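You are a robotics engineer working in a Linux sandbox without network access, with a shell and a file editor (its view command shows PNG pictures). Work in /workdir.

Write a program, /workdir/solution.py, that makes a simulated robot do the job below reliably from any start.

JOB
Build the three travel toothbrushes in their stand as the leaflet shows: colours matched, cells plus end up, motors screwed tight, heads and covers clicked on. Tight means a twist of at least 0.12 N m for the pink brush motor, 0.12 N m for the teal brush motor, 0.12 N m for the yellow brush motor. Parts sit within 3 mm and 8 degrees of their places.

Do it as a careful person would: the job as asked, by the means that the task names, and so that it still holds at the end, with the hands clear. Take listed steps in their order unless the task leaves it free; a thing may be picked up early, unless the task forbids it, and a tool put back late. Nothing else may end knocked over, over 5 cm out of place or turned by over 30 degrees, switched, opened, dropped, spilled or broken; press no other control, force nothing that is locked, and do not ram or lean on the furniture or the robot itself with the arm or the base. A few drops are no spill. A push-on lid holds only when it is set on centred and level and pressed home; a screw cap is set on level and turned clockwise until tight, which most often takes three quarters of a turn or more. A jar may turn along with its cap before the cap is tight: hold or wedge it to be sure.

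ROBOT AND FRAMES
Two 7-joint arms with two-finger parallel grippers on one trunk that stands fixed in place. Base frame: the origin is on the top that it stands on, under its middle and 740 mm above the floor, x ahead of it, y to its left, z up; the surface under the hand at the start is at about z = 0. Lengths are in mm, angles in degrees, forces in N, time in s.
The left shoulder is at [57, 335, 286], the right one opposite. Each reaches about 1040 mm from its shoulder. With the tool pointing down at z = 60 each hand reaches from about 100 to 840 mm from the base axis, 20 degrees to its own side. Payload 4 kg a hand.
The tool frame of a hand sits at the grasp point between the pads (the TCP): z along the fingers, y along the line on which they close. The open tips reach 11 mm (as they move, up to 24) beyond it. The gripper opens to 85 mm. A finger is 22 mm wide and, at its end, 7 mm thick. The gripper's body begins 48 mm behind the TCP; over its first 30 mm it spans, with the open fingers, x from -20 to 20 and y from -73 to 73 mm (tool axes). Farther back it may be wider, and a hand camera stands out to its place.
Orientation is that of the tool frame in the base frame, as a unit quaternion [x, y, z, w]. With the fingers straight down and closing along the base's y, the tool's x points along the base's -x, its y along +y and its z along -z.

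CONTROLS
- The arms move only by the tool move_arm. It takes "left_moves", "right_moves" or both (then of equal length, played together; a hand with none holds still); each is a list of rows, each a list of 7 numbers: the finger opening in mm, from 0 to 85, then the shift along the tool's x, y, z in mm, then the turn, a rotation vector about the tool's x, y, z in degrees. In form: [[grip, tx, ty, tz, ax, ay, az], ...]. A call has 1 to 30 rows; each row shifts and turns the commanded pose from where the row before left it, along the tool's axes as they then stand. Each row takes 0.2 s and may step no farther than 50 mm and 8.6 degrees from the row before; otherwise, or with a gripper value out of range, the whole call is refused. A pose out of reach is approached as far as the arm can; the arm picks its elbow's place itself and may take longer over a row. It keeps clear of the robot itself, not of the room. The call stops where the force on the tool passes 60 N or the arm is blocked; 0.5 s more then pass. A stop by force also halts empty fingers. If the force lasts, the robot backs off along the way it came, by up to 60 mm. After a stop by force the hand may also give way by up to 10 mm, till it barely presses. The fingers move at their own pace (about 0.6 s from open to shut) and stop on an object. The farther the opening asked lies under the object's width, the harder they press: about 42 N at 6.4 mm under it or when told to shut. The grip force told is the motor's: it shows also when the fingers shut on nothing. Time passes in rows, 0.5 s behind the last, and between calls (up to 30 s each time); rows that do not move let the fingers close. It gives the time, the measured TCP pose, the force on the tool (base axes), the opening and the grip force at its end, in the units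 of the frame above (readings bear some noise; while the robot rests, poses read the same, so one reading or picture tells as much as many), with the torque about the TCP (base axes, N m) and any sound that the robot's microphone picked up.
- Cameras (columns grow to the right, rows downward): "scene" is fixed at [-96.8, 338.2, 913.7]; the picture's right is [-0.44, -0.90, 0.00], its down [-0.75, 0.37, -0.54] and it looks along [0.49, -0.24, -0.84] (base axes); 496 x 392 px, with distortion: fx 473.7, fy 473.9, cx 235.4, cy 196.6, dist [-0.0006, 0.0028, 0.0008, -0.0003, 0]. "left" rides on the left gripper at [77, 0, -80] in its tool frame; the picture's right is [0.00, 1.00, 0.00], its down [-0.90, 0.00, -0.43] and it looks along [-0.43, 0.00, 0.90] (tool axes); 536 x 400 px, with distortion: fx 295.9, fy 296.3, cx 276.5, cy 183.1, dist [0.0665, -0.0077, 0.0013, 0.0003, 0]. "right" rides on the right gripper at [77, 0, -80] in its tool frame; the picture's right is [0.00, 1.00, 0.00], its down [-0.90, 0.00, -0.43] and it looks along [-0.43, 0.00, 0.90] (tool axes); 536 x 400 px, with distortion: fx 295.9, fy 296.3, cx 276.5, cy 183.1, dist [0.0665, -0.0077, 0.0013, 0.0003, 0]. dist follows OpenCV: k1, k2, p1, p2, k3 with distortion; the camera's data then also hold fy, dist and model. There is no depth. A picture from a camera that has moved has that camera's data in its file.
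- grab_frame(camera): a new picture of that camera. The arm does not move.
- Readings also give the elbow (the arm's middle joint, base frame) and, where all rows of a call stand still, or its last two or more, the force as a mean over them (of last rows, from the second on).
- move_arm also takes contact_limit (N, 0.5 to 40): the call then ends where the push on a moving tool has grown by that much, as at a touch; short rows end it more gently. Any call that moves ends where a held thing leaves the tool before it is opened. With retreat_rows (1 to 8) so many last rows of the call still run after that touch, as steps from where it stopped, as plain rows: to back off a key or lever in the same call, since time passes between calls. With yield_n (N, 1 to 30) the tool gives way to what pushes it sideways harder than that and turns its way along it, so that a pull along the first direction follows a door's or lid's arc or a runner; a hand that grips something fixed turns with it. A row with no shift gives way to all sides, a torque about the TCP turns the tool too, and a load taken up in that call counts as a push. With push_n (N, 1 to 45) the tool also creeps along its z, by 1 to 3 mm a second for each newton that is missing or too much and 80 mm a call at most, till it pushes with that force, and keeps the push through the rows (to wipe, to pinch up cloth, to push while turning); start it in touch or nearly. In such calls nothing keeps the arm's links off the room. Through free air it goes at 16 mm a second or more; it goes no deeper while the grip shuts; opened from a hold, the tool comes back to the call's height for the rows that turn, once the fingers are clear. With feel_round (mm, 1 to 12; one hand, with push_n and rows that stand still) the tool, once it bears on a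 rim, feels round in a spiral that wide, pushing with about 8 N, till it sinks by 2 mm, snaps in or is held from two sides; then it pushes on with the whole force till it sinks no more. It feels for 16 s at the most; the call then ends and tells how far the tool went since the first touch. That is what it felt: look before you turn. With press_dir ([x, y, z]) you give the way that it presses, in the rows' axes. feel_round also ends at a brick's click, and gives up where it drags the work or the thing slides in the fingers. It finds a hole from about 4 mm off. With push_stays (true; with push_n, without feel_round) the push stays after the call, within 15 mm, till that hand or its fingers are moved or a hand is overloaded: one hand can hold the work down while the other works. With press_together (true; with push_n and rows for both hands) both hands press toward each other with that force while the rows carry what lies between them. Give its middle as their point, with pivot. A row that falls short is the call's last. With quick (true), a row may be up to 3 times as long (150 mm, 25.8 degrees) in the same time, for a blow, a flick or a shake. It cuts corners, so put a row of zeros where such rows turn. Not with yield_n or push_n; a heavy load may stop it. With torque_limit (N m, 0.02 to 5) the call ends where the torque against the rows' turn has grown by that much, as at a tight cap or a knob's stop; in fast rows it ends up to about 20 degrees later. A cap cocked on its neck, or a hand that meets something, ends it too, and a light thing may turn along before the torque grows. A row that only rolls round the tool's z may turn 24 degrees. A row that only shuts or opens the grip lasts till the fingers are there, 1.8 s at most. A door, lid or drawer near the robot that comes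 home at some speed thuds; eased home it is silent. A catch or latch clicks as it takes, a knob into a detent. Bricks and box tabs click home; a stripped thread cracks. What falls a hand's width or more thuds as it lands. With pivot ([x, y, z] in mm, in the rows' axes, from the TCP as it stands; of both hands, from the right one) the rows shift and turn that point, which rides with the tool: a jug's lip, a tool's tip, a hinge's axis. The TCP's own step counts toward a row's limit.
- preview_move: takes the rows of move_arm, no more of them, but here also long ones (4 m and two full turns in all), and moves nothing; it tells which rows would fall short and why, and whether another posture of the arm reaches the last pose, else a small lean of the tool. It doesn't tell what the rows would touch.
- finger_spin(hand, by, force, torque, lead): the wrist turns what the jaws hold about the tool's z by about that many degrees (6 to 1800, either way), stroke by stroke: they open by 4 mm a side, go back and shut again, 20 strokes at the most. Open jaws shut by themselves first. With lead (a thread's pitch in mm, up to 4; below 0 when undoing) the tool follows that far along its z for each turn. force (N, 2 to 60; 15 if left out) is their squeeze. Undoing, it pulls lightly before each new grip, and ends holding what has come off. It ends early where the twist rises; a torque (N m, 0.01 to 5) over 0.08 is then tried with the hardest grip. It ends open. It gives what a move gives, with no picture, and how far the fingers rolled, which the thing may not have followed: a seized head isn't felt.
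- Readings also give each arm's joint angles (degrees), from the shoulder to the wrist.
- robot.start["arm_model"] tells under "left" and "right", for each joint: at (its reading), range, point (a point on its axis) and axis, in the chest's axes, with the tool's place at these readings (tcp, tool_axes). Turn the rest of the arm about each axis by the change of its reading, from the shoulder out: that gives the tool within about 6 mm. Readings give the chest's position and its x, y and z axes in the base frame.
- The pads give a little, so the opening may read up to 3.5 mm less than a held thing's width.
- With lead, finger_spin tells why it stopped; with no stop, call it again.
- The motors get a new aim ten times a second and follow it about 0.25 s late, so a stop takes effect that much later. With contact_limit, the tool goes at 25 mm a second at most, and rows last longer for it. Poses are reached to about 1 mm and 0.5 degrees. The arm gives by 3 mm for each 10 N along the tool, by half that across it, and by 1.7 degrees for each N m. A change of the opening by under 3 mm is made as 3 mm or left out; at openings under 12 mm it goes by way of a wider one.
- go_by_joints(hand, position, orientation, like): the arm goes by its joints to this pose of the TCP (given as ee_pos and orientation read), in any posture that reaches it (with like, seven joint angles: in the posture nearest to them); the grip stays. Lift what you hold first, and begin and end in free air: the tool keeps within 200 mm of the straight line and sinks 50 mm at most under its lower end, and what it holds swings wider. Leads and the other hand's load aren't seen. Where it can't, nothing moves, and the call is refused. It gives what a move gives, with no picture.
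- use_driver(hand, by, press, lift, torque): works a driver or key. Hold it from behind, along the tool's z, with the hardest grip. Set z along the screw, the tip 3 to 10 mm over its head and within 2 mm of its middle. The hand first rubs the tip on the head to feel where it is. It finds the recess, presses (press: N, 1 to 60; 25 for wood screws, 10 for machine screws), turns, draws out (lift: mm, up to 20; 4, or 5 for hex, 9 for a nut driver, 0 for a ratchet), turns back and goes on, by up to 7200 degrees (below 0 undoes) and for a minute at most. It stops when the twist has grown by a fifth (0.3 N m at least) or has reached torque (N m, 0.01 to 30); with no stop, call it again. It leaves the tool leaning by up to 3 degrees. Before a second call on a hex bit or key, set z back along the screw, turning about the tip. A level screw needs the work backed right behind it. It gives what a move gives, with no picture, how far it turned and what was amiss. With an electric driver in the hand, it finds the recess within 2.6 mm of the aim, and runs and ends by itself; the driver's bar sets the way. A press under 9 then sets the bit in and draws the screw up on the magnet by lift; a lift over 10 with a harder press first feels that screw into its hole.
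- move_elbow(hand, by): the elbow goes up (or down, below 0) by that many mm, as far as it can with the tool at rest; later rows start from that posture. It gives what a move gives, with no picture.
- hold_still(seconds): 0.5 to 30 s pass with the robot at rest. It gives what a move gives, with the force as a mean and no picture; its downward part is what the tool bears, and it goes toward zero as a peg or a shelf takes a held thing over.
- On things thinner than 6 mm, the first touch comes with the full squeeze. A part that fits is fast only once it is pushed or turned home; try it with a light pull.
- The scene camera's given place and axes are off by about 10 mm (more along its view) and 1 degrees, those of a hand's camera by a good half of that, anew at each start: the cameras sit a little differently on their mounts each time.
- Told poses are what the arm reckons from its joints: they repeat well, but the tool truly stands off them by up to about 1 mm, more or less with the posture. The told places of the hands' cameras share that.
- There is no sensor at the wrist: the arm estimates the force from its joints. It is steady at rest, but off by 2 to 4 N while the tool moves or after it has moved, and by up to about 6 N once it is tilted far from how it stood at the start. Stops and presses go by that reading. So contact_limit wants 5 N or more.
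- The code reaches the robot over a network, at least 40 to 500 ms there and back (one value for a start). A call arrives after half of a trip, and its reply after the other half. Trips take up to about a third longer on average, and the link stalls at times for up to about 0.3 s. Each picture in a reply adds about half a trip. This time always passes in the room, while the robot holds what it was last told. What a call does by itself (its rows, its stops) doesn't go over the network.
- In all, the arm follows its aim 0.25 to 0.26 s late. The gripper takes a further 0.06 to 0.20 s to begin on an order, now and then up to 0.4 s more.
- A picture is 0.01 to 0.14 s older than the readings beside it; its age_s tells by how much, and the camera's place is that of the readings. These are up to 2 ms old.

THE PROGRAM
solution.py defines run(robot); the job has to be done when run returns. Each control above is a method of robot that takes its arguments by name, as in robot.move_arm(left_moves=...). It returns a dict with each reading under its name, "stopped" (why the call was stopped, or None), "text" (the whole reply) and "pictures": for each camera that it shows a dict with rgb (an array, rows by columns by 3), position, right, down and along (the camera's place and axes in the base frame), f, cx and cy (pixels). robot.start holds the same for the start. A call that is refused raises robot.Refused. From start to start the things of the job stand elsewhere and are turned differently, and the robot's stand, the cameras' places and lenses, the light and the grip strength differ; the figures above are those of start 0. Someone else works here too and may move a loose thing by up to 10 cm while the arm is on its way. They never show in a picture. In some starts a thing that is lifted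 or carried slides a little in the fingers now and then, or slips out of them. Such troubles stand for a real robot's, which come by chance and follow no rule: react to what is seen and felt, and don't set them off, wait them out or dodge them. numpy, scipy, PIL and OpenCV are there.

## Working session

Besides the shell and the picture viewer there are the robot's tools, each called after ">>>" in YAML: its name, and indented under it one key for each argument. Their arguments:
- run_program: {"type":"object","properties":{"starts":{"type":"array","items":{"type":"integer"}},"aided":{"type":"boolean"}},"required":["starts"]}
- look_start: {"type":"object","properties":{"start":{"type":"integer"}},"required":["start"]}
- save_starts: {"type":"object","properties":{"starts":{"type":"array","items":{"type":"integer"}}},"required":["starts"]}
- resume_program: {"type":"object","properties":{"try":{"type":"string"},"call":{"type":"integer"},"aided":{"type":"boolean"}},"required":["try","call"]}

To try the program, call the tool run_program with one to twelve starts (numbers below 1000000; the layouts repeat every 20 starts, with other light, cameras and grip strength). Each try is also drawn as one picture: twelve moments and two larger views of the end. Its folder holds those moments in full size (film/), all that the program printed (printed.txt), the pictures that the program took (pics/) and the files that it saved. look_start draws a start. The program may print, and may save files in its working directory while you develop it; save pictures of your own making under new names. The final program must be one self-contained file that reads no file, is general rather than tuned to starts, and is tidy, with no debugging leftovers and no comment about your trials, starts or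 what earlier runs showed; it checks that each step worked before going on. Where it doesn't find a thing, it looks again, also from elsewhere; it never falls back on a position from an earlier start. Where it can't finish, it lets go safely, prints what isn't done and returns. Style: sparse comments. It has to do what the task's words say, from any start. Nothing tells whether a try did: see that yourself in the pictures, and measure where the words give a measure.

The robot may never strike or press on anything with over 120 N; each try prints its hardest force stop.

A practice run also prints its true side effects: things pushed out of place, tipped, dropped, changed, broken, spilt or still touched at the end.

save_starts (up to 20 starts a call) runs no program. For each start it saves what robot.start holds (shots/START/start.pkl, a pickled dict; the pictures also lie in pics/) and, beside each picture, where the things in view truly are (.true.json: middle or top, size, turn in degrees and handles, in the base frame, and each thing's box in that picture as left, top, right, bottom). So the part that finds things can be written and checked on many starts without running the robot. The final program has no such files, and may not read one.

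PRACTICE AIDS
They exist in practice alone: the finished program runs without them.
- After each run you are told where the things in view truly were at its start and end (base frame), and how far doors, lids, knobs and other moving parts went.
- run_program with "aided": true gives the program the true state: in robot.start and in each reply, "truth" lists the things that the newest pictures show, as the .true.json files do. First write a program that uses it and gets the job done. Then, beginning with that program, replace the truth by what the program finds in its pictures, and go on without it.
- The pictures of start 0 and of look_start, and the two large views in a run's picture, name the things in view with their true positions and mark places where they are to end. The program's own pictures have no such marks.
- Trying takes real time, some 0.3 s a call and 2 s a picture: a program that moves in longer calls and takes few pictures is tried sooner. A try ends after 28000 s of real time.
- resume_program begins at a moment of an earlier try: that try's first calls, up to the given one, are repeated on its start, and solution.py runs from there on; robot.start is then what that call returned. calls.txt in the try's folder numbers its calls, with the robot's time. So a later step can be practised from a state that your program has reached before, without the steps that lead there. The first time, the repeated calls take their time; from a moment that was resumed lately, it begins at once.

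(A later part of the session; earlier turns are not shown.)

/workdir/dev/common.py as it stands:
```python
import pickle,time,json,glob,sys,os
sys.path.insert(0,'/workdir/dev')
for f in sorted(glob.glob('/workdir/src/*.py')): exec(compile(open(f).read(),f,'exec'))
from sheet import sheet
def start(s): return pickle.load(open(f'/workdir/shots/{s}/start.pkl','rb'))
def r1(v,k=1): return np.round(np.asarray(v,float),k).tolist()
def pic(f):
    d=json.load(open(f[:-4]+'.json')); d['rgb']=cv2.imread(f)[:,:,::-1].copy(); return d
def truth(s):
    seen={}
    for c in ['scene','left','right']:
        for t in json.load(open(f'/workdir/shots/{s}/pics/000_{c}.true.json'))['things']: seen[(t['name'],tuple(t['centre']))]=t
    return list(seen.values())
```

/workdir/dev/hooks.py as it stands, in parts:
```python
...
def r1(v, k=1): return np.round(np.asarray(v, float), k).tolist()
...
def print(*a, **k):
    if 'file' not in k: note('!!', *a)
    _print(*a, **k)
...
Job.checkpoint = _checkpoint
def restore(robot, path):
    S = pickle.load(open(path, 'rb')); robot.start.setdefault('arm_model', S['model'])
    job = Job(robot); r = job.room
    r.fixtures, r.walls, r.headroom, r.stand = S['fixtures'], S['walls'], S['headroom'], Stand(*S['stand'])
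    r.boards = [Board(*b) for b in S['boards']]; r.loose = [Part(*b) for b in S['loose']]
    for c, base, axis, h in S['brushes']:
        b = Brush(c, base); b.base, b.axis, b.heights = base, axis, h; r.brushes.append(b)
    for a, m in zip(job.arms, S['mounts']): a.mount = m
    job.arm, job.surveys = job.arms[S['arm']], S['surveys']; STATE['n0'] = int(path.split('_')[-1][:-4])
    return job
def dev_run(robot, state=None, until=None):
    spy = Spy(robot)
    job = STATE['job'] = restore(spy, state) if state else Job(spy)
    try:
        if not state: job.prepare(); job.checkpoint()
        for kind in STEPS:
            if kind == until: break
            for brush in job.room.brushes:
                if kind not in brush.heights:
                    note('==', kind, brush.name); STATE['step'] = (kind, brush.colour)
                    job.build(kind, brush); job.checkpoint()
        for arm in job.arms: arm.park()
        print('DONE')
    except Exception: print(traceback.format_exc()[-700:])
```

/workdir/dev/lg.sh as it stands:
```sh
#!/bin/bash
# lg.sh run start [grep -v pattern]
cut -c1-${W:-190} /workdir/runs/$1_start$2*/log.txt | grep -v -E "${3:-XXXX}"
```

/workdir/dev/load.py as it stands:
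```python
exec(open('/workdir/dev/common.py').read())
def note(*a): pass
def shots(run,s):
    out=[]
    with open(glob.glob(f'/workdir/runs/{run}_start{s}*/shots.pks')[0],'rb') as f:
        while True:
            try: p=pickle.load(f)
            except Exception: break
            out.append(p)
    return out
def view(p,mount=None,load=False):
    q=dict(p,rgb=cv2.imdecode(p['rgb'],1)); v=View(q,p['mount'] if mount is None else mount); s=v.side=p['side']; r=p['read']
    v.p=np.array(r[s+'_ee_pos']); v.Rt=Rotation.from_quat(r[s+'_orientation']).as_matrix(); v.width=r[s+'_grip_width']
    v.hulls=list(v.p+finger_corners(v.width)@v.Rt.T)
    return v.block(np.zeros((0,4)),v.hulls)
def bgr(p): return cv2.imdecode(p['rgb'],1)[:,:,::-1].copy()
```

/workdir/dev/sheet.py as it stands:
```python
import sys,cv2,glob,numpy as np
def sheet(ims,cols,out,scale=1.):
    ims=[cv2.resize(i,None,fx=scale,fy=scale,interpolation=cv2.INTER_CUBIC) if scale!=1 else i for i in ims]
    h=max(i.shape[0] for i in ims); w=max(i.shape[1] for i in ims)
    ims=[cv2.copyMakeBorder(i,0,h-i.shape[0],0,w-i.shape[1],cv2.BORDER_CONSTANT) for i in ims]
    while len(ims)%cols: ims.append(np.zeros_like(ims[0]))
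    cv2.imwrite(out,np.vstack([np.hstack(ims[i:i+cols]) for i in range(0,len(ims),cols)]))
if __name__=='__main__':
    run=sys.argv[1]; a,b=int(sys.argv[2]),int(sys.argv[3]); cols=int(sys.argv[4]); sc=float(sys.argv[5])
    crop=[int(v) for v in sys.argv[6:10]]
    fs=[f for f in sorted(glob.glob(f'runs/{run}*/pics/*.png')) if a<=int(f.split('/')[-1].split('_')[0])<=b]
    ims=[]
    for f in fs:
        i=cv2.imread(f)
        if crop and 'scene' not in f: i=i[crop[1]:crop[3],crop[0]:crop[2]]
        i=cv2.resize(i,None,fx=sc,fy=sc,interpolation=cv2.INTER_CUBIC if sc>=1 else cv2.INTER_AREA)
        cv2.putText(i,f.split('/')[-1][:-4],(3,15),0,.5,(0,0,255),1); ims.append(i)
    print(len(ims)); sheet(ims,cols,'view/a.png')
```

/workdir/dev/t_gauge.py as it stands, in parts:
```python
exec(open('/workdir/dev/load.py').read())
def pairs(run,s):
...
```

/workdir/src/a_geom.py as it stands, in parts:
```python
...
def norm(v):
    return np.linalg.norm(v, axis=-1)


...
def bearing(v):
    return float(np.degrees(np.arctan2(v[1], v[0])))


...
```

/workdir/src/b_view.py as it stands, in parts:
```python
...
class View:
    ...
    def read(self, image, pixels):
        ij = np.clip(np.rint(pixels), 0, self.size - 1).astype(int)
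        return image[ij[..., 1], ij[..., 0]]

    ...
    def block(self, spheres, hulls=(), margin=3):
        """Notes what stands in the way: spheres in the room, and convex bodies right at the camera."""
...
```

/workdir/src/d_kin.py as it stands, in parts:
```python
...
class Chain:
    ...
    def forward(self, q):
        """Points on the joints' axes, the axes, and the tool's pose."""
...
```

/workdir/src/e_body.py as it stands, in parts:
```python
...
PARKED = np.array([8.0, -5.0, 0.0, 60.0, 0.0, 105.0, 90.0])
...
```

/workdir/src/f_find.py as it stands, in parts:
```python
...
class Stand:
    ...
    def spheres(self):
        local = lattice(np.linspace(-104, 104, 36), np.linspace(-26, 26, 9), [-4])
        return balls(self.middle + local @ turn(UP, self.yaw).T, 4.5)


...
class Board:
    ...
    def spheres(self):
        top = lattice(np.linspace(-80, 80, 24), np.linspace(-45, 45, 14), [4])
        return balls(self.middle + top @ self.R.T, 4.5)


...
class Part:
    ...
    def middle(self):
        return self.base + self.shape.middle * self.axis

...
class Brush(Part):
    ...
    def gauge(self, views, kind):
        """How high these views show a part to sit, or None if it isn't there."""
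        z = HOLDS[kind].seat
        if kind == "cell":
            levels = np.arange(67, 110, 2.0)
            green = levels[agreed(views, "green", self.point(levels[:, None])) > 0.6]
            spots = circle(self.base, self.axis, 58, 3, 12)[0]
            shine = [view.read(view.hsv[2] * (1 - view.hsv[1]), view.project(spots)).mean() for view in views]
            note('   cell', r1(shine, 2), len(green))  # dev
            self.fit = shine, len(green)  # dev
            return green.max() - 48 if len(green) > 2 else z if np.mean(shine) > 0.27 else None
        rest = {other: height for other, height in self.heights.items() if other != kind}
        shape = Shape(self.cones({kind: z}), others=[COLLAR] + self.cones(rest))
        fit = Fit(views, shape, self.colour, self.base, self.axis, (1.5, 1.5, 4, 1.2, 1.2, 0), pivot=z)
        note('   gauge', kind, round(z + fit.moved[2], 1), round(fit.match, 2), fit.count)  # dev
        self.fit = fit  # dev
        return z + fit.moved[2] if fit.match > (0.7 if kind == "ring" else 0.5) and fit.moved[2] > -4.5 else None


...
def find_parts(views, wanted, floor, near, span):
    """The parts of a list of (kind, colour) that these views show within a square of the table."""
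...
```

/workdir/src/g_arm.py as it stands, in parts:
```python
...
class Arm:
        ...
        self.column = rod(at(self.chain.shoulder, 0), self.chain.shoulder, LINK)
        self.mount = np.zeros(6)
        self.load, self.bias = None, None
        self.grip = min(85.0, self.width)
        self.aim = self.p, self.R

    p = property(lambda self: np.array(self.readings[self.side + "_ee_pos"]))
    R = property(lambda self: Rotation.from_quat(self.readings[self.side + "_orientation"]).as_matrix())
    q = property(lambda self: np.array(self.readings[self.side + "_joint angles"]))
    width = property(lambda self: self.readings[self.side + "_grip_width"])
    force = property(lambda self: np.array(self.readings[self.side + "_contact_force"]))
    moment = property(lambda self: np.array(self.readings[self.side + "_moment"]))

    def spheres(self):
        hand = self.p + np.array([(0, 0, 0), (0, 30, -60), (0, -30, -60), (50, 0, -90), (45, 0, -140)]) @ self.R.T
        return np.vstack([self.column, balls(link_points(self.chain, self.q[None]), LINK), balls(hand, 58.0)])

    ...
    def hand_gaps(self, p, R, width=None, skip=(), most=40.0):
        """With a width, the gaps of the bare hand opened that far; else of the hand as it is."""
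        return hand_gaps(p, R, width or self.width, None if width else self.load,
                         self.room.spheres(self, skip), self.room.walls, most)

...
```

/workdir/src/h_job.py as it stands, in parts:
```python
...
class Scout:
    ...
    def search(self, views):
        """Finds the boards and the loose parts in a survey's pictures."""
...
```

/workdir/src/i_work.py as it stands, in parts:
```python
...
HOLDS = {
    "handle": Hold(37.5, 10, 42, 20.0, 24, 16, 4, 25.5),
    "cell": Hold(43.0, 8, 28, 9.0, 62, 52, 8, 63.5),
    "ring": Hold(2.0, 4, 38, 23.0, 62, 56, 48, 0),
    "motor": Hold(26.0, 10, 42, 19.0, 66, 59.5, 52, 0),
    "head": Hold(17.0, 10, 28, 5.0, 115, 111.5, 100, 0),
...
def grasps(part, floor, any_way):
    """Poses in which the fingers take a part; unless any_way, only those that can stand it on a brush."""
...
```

```bash
cd /workdir && sed -i 's/np.mean(shine) > 0.27/np.mean(shine) > 0.2/' src/f_find.py && for s in 3 5; do echo == $s; W=200 dev/lg.sh 023 $s 'rest|felt|push|TRUE|stroke|aim off' | grep -E "search|!!|==|plan|call" | tail -32; ls runs/023_start$s | grep state | sort -t_ -k2 -n | tail -2; done
```

```text
== 3
[290|32|127] == handle pink brush
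[290|32|127]   plan pink handle left 0.8 True
[354|35|166] == handle yellow brush
[354|36|166]   plan yellow handle left 0.8 True
[432|58|207] == cell teal brush
[432|60|207]   plan cell left 0.4 True
[525|63|252] == cell pink brush
[525|64|252]   plan cell left 0.5 True
[614|66|297] == cell yellow brush
[614|67|297]   plan cell left 1.5 True
[693|70|340] == ring teal brush
[693|72|340]   plan ring left 1.0 True
[759|74|377] == ring pink brush
[759|75|377]   plan ring left 1.1 True
[825|77|414] == ring yellow brush
[825|78|414]   plan ring left 1.1 True
[890|81|450] == motor teal brush
[890|81|450]   plan teal motor left 2.8 True
[1211|85|592] == motor pink brush
[1211|85|592]   plan pink motor None inf False
[1211|85|592] !! pink brush, motor: the pink motor is out of the hands' reach
[1226|86|600]   plan pink motor None inf False
[1226|86|600] !! pink brush, motor: the pink motor is out of the hands' reach
[1239|86|607]   plan pink motor None inf False
[1239|86|607] !! pink brush, motor: the pink motor is out of the hands' reach
[1252|87|614]   plan pink motor None inf False
[1252|87|614] !! pink brush, motor: the pink motor is out of the hands' reach
[1264|87|620]   plan pink motor None inf False
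[1264|87|620] !! pink brush, motor: the pink motor is out of the hands' reach
[1275|88|626]   plan pink motor None inf False
[1275|88|626] !! pink brush, motor: the pink motor is out of the hands' reach
[1275|88|626] !! Traceback (most recent call last):
state_450.pkl
state_592.pkl
== 5
[708|78|416] == ring pink brush
[708|79|416]   plan ring left 1.7 True
[763|81|454] == motor teal brush
[763|81|454]   plan teal motor left 3.3 True
[940|85|549] == motor yellow brush
[940|85|549]   plan yellow motor left 3.3 True
[1143|90|663] == motor pink brush
[1143|91|663]   plan pink motor left 3.4 True
[1159|91|669]   plan pink motor left 21.0 False
[1199|94|684] call go_by_joints ['stopped (left hand): the held thing left the tool; the commanded pose is now the measured one']
[1199|94|684] !! pink brush, motor: the part slipped out of the fingers
[1311|102|736] search: boards 2 missing [] weak []
[1311|103|736]   plan pink motor right 3.6 True
[1430|106|791] call move_arm ['right hand out of reach, approached as far as the arm can: row 6 (row 6: joint 7 at its end (1 is at the shoulder); short by 0.0 m']
[1508|106|831] call move_arm ['right hand out of reach, approached as far as the arm can: row 4 (row 4: joint 7 at its end (1 is at the shoulder); short by 4.0 m']
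[1514|106|834] !! pink brush, motor: the right hand doesn't get to its place
[1563|107|857] call move_arm ['right hand out of reach, approached as far as the arm can: row 6 (row 6: joint 7 at its end (1 is at the shoulder); short by 0.0 m']
[1568|107|861] call move_arm ['right hand out of reach, approached as far as the arm can: row 1 (row 1: joint 7 at its end (1 is at the shoulder); short by 7.0 m']
[1583|107|868] == head teal brush
[1583|108|868]   plan teal head None inf False
[1583|108|868] !! teal brush, head: the teal head is out of the hands' reach
[1597|108|876]   plan teal head None inf False
[1597|108|876] !! teal brush, head: the teal head is out of the hands' reach
[1608|109|883]   plan teal head None inf False
[1608|109|883] !! teal brush, head: the teal head is out of the hands' reach
[1619|110|889]   plan teal head None inf False
[1619|110|889] !! teal brush, head: the teal head is out of the hands' reach
[1631|110|896]   plan teal head None inf False
[1631|110|896] !! teal brush, head: the teal head is out of the hands' reach
[1642|111|903]   plan teal head None inf False
[1642|111|903] !! teal brush, head: the teal head is out of the hands' reach
[1642|111|903] !! Traceback (most recent call last):
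state_663.pkl
state_868.pkl
```

View /workdir/runs/023_start3/film.png

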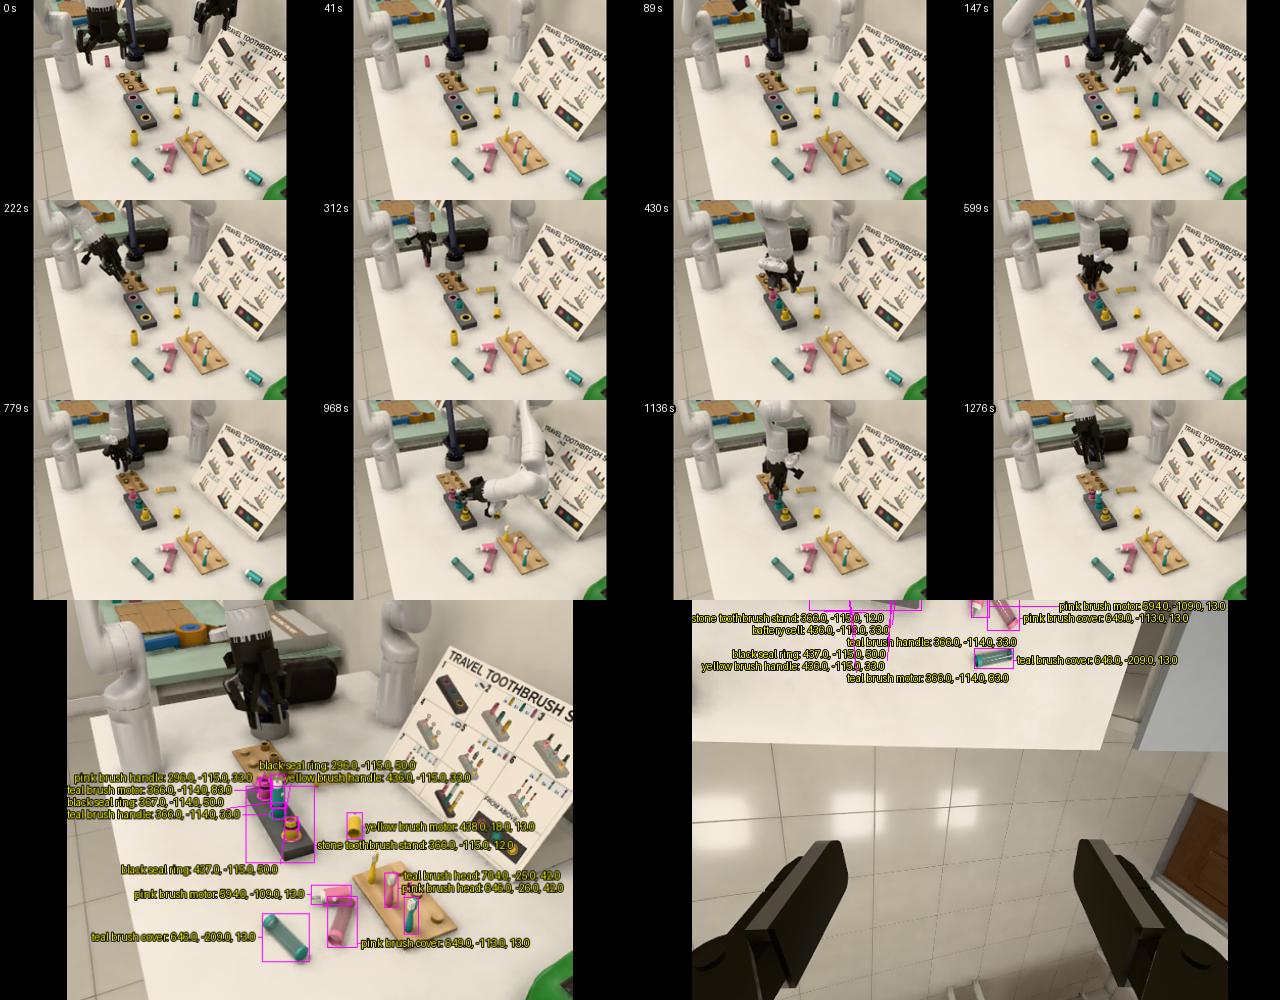

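```bash
cd /workdir && cat > dev/off.py <<'EOF'
exec(open('/workdir/dev/load.py').read())
src=open('/workdir/dev/hooks.py').read()
STATE={}
exec(src[src.index('def restore'):src.index('def dev_run')])
class Fake:
    class Refused(Exception): pass
    def __init__(s,st): s.start=st
def job_at(run,s,n,parked=True):
    st=dict(start(s)); job=restore(Fake(st),glob.glob(f'/workdir/runs/{run}_start{s}*/state_{n}.pkl')[0])
    for a in job.arms:
        _,_,p,R=a.chain.forward(PARKED[None]); r=a.readings
        r[a.side+'_joint angles']=PARKED.copy(); r[a.side+'_ee_pos']=p[0]; r[a.side+'_orientation']=Rotation.from_matrix(R[0]).as_quat(); a.aim=p[0],R[0]
    return job
EOF
cat > /tmp/t3.py <<'EOF'
exec(open('/workdir/dev/off.py').read())
for s,n,name in ((3,592,'pink motor'),(5,868,'teal head')):
    job=job_at('023',s,n); r=job.room
    part=[p for p in r.loose if p.name==name][0]
    print(s,name,r1(part.middle),r1(part.axis,2),'boards',[(r1(b.middle),round(bearing(b.R[:,0]))) for b in r.boards],'walls',r.walls)
    sp=part.spheres()
    for o in r.loose:
        if o is not part:
            g=(cdist(sp[:,:3],o.spheres()[:,:3])-sp[:,3:]-o.spheres()[:,3]).min()
            if g<80: print('  near',o.name,r1(o.middle),r1(o.axis,2),round(g,1))
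    g=(cdist(sp[:,:3],r.fixtures[:,:3])-sp[:,3:]-r.fixtures[:,3]); print('  fixtures',g.min().round(1),r1(r.fixtures[g.min(0).argmin()]))
    floor=r.floor(part.middle[None])[0]; p,R=grasps(part,floor,True); arm=job.arms[1]
    gap,low=arm.hand_gaps(p,R,HOLDS[part.kind].opening,[part]); print('  floor',floor,'gap',np.sort(gap)[-6:].round(1),'low',low[np.argsort(gap)[-6:]].round(1))
EOF
python3 /tmp/t3.py
```

```text
3 pink motor [595.9, -98.4, 14.1] [-0.24, -0.97, 0.01] boards [([153.1, -70.6, 0.0], 1), ([644.0, 0.0, 0.0], 1), ([979.4, -482.0, 0.0], 160)] walls [(array([6.123234e-17, 1.000000e+00, 0.000000e+00]), 400)]
  near yellow head [588.3, -26.8, 28.5] [-0.01, -0.0, 1.0] 41.7
  near pink head [646.6, -26.0, 28.3] [-0.0, -0.0, 1.0] 58.1
  near teal cover [646.9, -209.0, 13.1] [0.96, 0.27, -0.01] 69.6
  near pink cover [649.3, -114.0, 14.1] [-0.76, 0.65, 0.01] -0.6
  fixtures 262.6 [581.6, 200.3, -4.5, 12.0]
  floor 0.0 gap [-11.2 -10.8 -10.8 -10.2 -10.2  -9.8] low [3.5 6.1 6.1 2.9 0.1 2.5]
5 teal head [459.6, 77.6, 42.7] [-0.01, 0.0, 1.0] boards [([351.0, -210.8, 0.0], 107), ([420.7, 299.8, 0.0], 98)] walls [(array([1., 0., 0.]), np.float64(747.0430753580949))]
  fixtures 77.0 [548.8, 71.4, -4.5, 12.0]
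  floor 24.0 gap [-9.7 -9.7 -7.4 -4.6 -1.4 -0. ] low [30.7 30.7 -5.5 30.7 -5.5 30.7]
```

View /workdir/runs/023_start5/film.png

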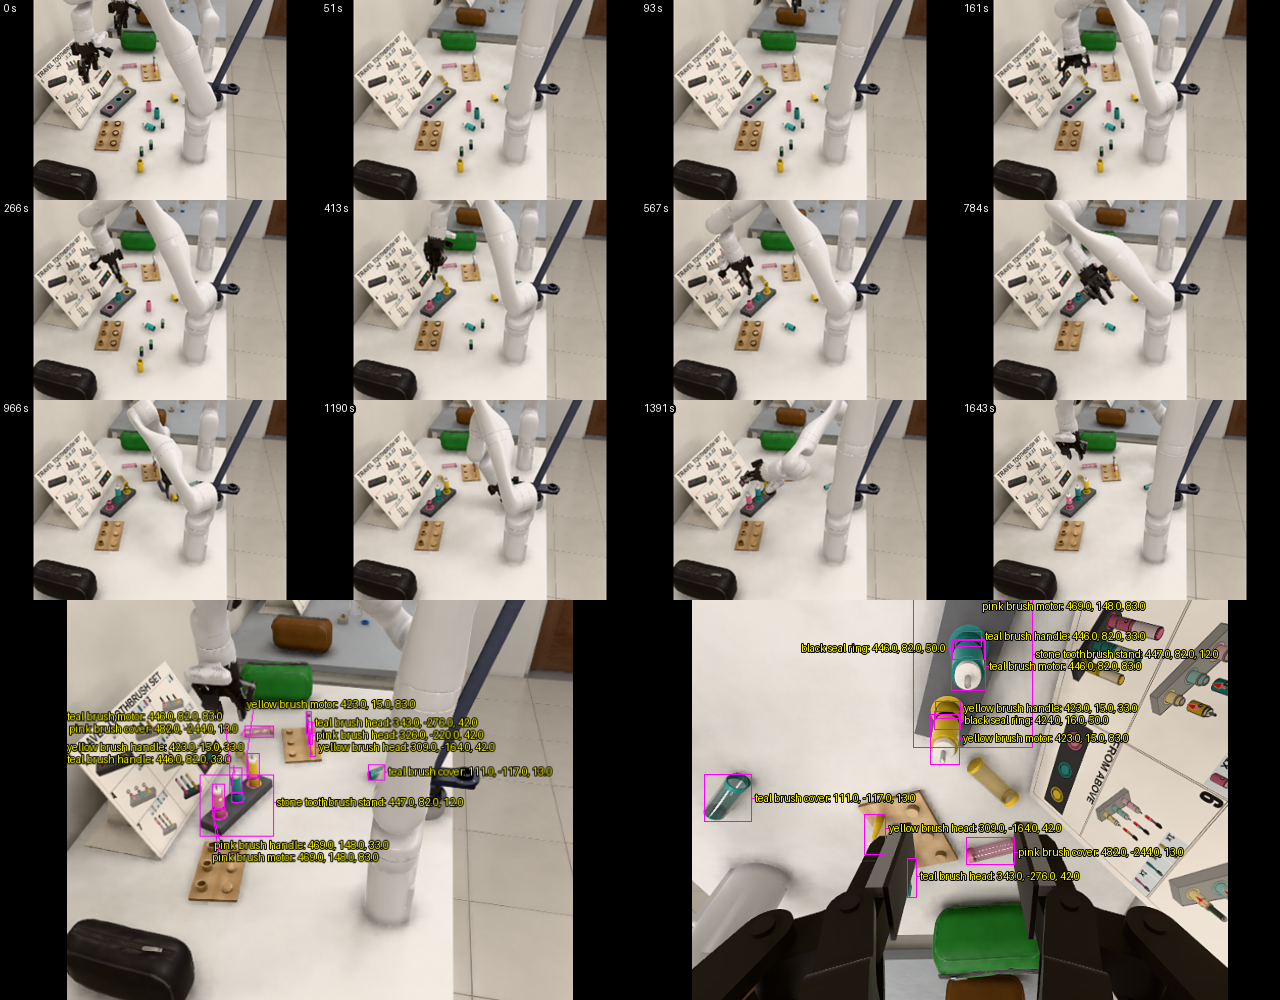

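```bash
cd /workdir && cat > /tmp/t4.py <<'EOF'
exec(open('/workdir/dev/off.py').read())
P=[p for p in shots('023',0) if 1160<p['n']<1172 and p['stack'][1]=='fetch']
job=job_at('023',0,1119); r=job.room
print([p['n'] for p in P],[ (t['name'],t['centre'],t['yaw']) for p in P for t in p['truth'] if 'pink' in t['name'] and 'cover' in t['name']])
V=[]
for p in P:
    v=view(p); V.append(v.block(np.vstack([r.fixtures]+[b.spheres() for b in r.brushes]),v.hulls))
found,c=find_parts(V,[('cover','pink')],r.floor,(441,238),150)
print([(r1(p.middle),r1(p.axis,2),round(p.match,2),round(p.like,2)) for p in c])
ims=[]
for p,v in zip(P,V):
    im=bgr(p); im[v.depth<9000]//=2; ims.append(im)
sheet(ims,2,'/workdir/view/a.png',1.5)
EOF
python3 /tmp/t4.py
```

```text
[1166, 1169] [('pink brush cover', [463.0, 171.0, 13.0], 161.0), ('pink brush cover', [463.0, 171.0, 13.0], 161.0)]
[([458.7, 173.3, 12.1], [0.2, 0.98, -0.01], 0.42, 0.65), ([453.0, 157.0, 12.8], [-0.26, -0.97, 0.0], 0.0, 0.41), ([467.8, 195.5, 11.9], [0.25, 0.97, 0.01], 0.06, 0.45), ([444.2, 140.8, 12.8], [-0.69, -0.72, -0.0], 0.03, 0.3)]
```

View /workdir/view/a.png

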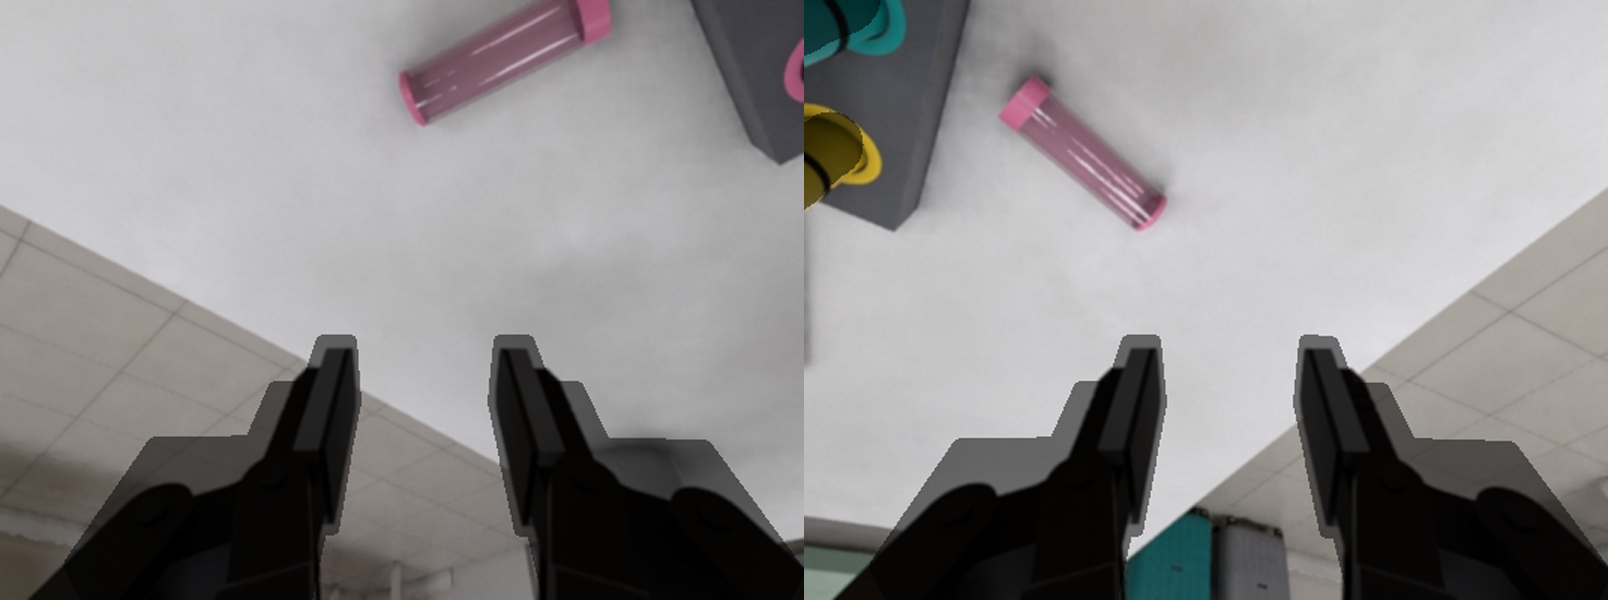

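```bash
cd /workdir && cat > /tmp/t5.py <<'EOF'
import re,glob,numpy as np
for f in sorted(glob.glob('/workdir/runs/02[23]_start*/log.txt')):
    step=None; out=[]; load=None
    for l in open(f):
        m=re.search(r'== (\w+) (\w+)',l)
        if m: step=m.group(1)[:2]+m.group(2)[0]
        m=re.search(r'  load (\[.*?\])',l)
        if m: load=eval(m.group(1))
        m=re.search(r'TRUE load off \(tool\) (\[.*?\]) tilt (\S+) vs (\S+)',l)
        if m:
            v=eval(m.group(1))
            if np.linalg.norm(v)<30: out.append(f"{step}:{v[0]:.1f},{v[2]:.1f},t{m.group(2)}/{load[0]:.1f},{load[2]:.1f},{load[4]:.0f}")
        m=re.search(r'insert (\w+) (\(.*?\)) height (\S+)',l)
        if m and m.group(2)!='(0, 0)': out.append('NUDGE')
        if 'slipped' in l: out.append('SLIP '+step)
    print(f.split('/')[-2],' '.join(out))
EOF
python3 /tmp/t5.py; grep -c "insert " runs/023*/log.txt; grep -h "insert " runs/023*/log.txt | awk '{print $3,$7}' | sort | awk '{a[$1]=a[$1]" "$2} END{for(k in a) print k,a[k]}'
```

```text
022_start0 hat:-0.2,-0.5,t0/1.6,-1.4,-0 hat:0.4,-0.9,t0/1.4,-1.7,-0 hat:-0.4,-1.8,t1/1.4,-1.7,-0 NUDGE hay:0.9,-1.1,t0/-0.7,0.5,0 hap:0.7,-1.0,t0/-3.2,4.8,2 cet:-0.8,-1.0,t1/-0.6,1.2,0 cey:1.1,-0.9,t1/-0.0,0.2,-0 cep:-1.3,-0.9,t0/0.9,-1.4,-0 rit:-0.2,-0.8,t1/0.2,-0.4,0 riy:1.7,-0.6,t0/0.1,0.1,0 rip:-1.0,-0.8,t1/-0.6,-0.1,-0 mot:1.5,-1.1,t2/-0.9,0.5,-0
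023_start0 hat:-0.5,-1.2,t0/1.5,-1.6,-0 hay:1.1,-1.3,t0/0.4,-0.1,1 hap:0.8,-0.8,t0/-3.3,5.5,3 cet:-1.2,-1.3,t1/-0.3,0.8,0 cey:0.8,-1.4,t0/-0.0,-0.2,-0 cep:-1.6,-0.9,t1/-0.2,0.7,-0 rit:1.3,-0.5,t0/-0.1,0.0,0 riy:0.9,-1.4,t1/-0.2,-0.5,0 rip:-1.2,-1.0,t2/-0.6,0.1,-0 mot:0.8,-0.6,t0/0.1,-1.3,-2 mop:-0.3,-0.0,t2/0.1,-0.0,3 het:-0.5,-0.3,t0/-0.4,1.4,-1 hep:-0.3,0.0,t0/0.3,-0.8,-2 cot:-0.3,-0.4,t1/0.1,-0.6,-1
023_start1 hat:-0.6,-1.8,t0/0.5,-1.4,-1 hay:-0.3,-2.4,t0/0.4,-0.4,0 hap:-0.1,-1.7,t0/0.2,-0.4,0 cet:-1.0,-0.5,t1/-0.5,1.2,0 cey:0.0,-1.3,t1/0.6,-0.7,-0 cep:-0.6,-2.3,t1/-0.9,0.6,0 rit:-1.1,-1.8,t1/0.6,-0.5,-1 riy:-0.6,-1.7,t1/0.7,-0.5,0 rip:-0.9,-2.1,t1/-0.3,0.3,-1 mot:-0.8,0.1,t1/-0.3,-0.5,0 mop:-0.3,-1.4,t1/0.5,-0.7,-0
023_start2 hat:-0.4,-0.7,t0/-0.0,-0.7,0 hap:-0.3,-1.0,t0/0.6,-0.2,0 hay:-0.8,-1.4,t0/0.6,-1.2,-0 cet:0.2,-0.2,t0/-0.2,0.9,0 cep:-0.8,0.2,t1/-0.2,0.3,0 cey:0.3,0.7,t1/-0.5,0.3,-0 rit:-0.2,-0.6,t1/0.5,-0.3,-0 rip:0.1,0.7,t1/0.2,0.6,0 riy:-0.8,0.3,t1/0.0,-0.2,-0 mot:-0.1,0.4,t1/0.2,-0.9,0 mop:-1.8,-0.7,t1/-0.9,-0.8,0 het:-0.2,0.6,t0/-0.4,1.1,-1 hep:0.6,-0.0,t1/1.1,-3.0,3 SLIP cot
023_start3 hat:0.5,-0.3,t0/0.4,-0.3,0 hap:0.5,-1.3,t0/1.8,-2.0,-1 hay:0.8,-1.2,t0/0.8,-0.3,0 cet:1.1,-1.1,t0/-0.2,1.0,0 cep:-0.3,-0.1,t0/0.6,-1.1,-0 cey:0.4,-0.2,t1/0.4,-0.8,-1 rit:0.1,-1.3,t1/-0.2,0.6,-0 rip:-1.2,-0.9,t2/0.3,0.0,-0 riy:0.6,-0.3,t2/0.8,-0.7,0 mot:-0.3,-0.2,t1/-0.1,-0.4,2
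023_start4 hat:0.8,-1.0,t0/0.6,-0.6,1 hay:0.3,-0.2,t0/1.0,-1.1,-0 hap:-0.2,-0.1,t0/-0.9,0.4,1 cet:0.3,-0.7,t1/0.2,-0.1,-0 cey:-0.2,-0.5,t1/0.2,-0.8,-0 cep:-0.6,-1.5,t0/1.0,-1.7,-1 rit:-0.5,-1.6,t2/-0.4,0.0,-0 riy:0.3,-0.2,t1/-0.6,0.3,-1 rip:-1.4,-1.0,t1/0.8,-0.9,1 mot:0.8,0.5,t1/0.3,-0.6,1 mop:0.1,-0.4,t1/0.3,-0.5,-0 het:1.1,0.6,t1/0.6,0.9,-4 hep:0.5,0.7,t0/0.4,-1.2,0 cot:1.1,0.3,t1/0.2,0.0,-1
023_start5 hat:0.1,-0.5,t0/0.6,-0.3,0 hay:0.2,-0.5,t1/0.1,-0.4,0 hap:0.8,-0.5,t0/0.4,-0.8,0 cet:-0.4,0.1,t0/-0.5,0.7,0 cey:-0.3,0.4,t1/0.4,-0.2,-0 cep:0.1,-0.1,t1/0.4,-1.0,-2 rit:0.7,0.0,t1/0.1,0.3,-1 riy:-0.5,-0.6,t1/-0.2,0.4,-1 rip:-0.1,-0.2,t1/-0.1,-0.4,-0 mot:-0.7,0.4,t2/-0.2,-0.8,0 moy:-1.1,-0.3,t1/0.7,-1.3,-2 moy:-0.3,-0.8,t1/0.4,-1.5,-2 SLIP mop mop:-1.0,0.1,t0/0.1,0.1,1
023_start6 
023_start8 hat:-0.8,-0.8,t0/0.1,-0.2,0 hat:-0.2,-1.4,t1/0.0,0.1,0 SLIP hay
runs/023_start0/log.txt:17
runs/023_start1/log.txt:12
runs/023_start2/log.txt:15
runs/023_start3/log.txt:10
runs/023_start4/log.txt:16
runs/023_start5/log.txt:13
runs/023_start6/log.txt:0
runs/023_start8/log.txt:2
cell  28.0 28.2 28.3 28.4 28.4 28.4 28.5 28.5 28.6 28.7 28.8 29.0 29.1 30.8 31.1 33.2 33.3 33.7
motor  54.5 54.5 54.8 55.1 55.3 55.4 55.4 55.5 55.5 55.7 55.8 55.9 55.9 56.2 56.2 56.3 61.3
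ring  47.5 47.6 47.7 47.7 47.7 47.8 47.8 47.9 48.0 48.1 48.1 48.3 48.3 48.3 48.4 48.5 48.5 48.7
head  104.1 104.8 106.1 106.8 107.8 108.1 109.4 109.6 109.8
handle  19.1 3.4 3.5 3.5 3.6 3.6 3.7 3.7 3.8 3.9 4.0 4.0 4.1 4.1 4.1 4.2 4.2 4.4 4.4 4.5
cover  92.6 93.2 93.8
```

```bash
cd /workdir && ls shots shots/7/pics runs/020_start7 && python3 - <<'EOF'
exec(open('/workdir/dev/common.py').read())
for t in truth(7): print(t['name'],t['centre'],t.get('size'),t.get('tilt'),t.get('yaw'))
ims=[cv2.imread(f'/workdir/shots/7/pics/000_{c}.png') for c in ('scene','left','right')]
sheet(ims,3,'/workdir/view/a.png',1.2)
EOF
```

```text
runs/020_start7:
calls.txt
film
film.png
pics
printed.txt
shots.pkl
solution.py

shots:
0
1
10
11
12
13
14
15
16
17
18
19
2
3
4
5
6
7
8
9

shots/7/pics:
000_left.json
000_left.png
000_left.true.json
000_right.json
000_right.png
000_right.true.json
000_scene.json
000_scene.png
000_scene.true.json
stone toothbrush stand [412.0, 9.0, 12.0] [216.0, 60.0, 24.0] 0 -175.0
pink brush handle [347.0, 85.0, 29.0] [25.0, 25.0, 58.0] 0 172.0
battery cell [845.0, -69.0, 25.0] [14.0, 14.0, 50.0] 0 -177.0
black seal ring [726.0, 49.0, 18.0] [27.0, 27.0, 4.0] 36 179.0
teal brush handle [486.0, 181.0, 29.0] [25.0, 25.0, 58.0] 0 57.0
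battery cell [675.0, -83.0, 7.0] [14.0, 14.0, 50.0] 90 -104.0
black seal ring [666.0, 42.0, 19.0] [27.0, 27.0, 4.0] 4 -176.0
black seal ring [608.0, 38.0, 19.0] [27.0, 27.0, 4.0] 4 -175.0
pink brush motor [288.0, 213.0, 13.0] [26.0, 26.0, 63.0] 90 -179.0
pink brush head [162.0, 58.0, 42.0] [12.0, 13.0, 68.0] 0 -178.0
pink brush cover [9.0, 119.0, 13.0] [26.0, 26.0, 84.0] 90 -163.0
teal brush motor [464.0, 103.0, 13.0] [26.0, 26.0, 63.0] 90 -1.0
teal brush head [104.0, 56.0, 42.0] [12.0, 13.0, 68.0] 0 -178.0
yellow brush motor [307.0, 149.0, 13.0] [26.0, 26.0, 63.0] 90 -165.0
yellow brush head [220.0, 60.0, 42.0] [12.0, 13.0, 68.0] 0 -178.0
yellow brush cover [60.0, 216.0, 13.0] [26.0, 26.0, 84.0] 90 -147.0
```

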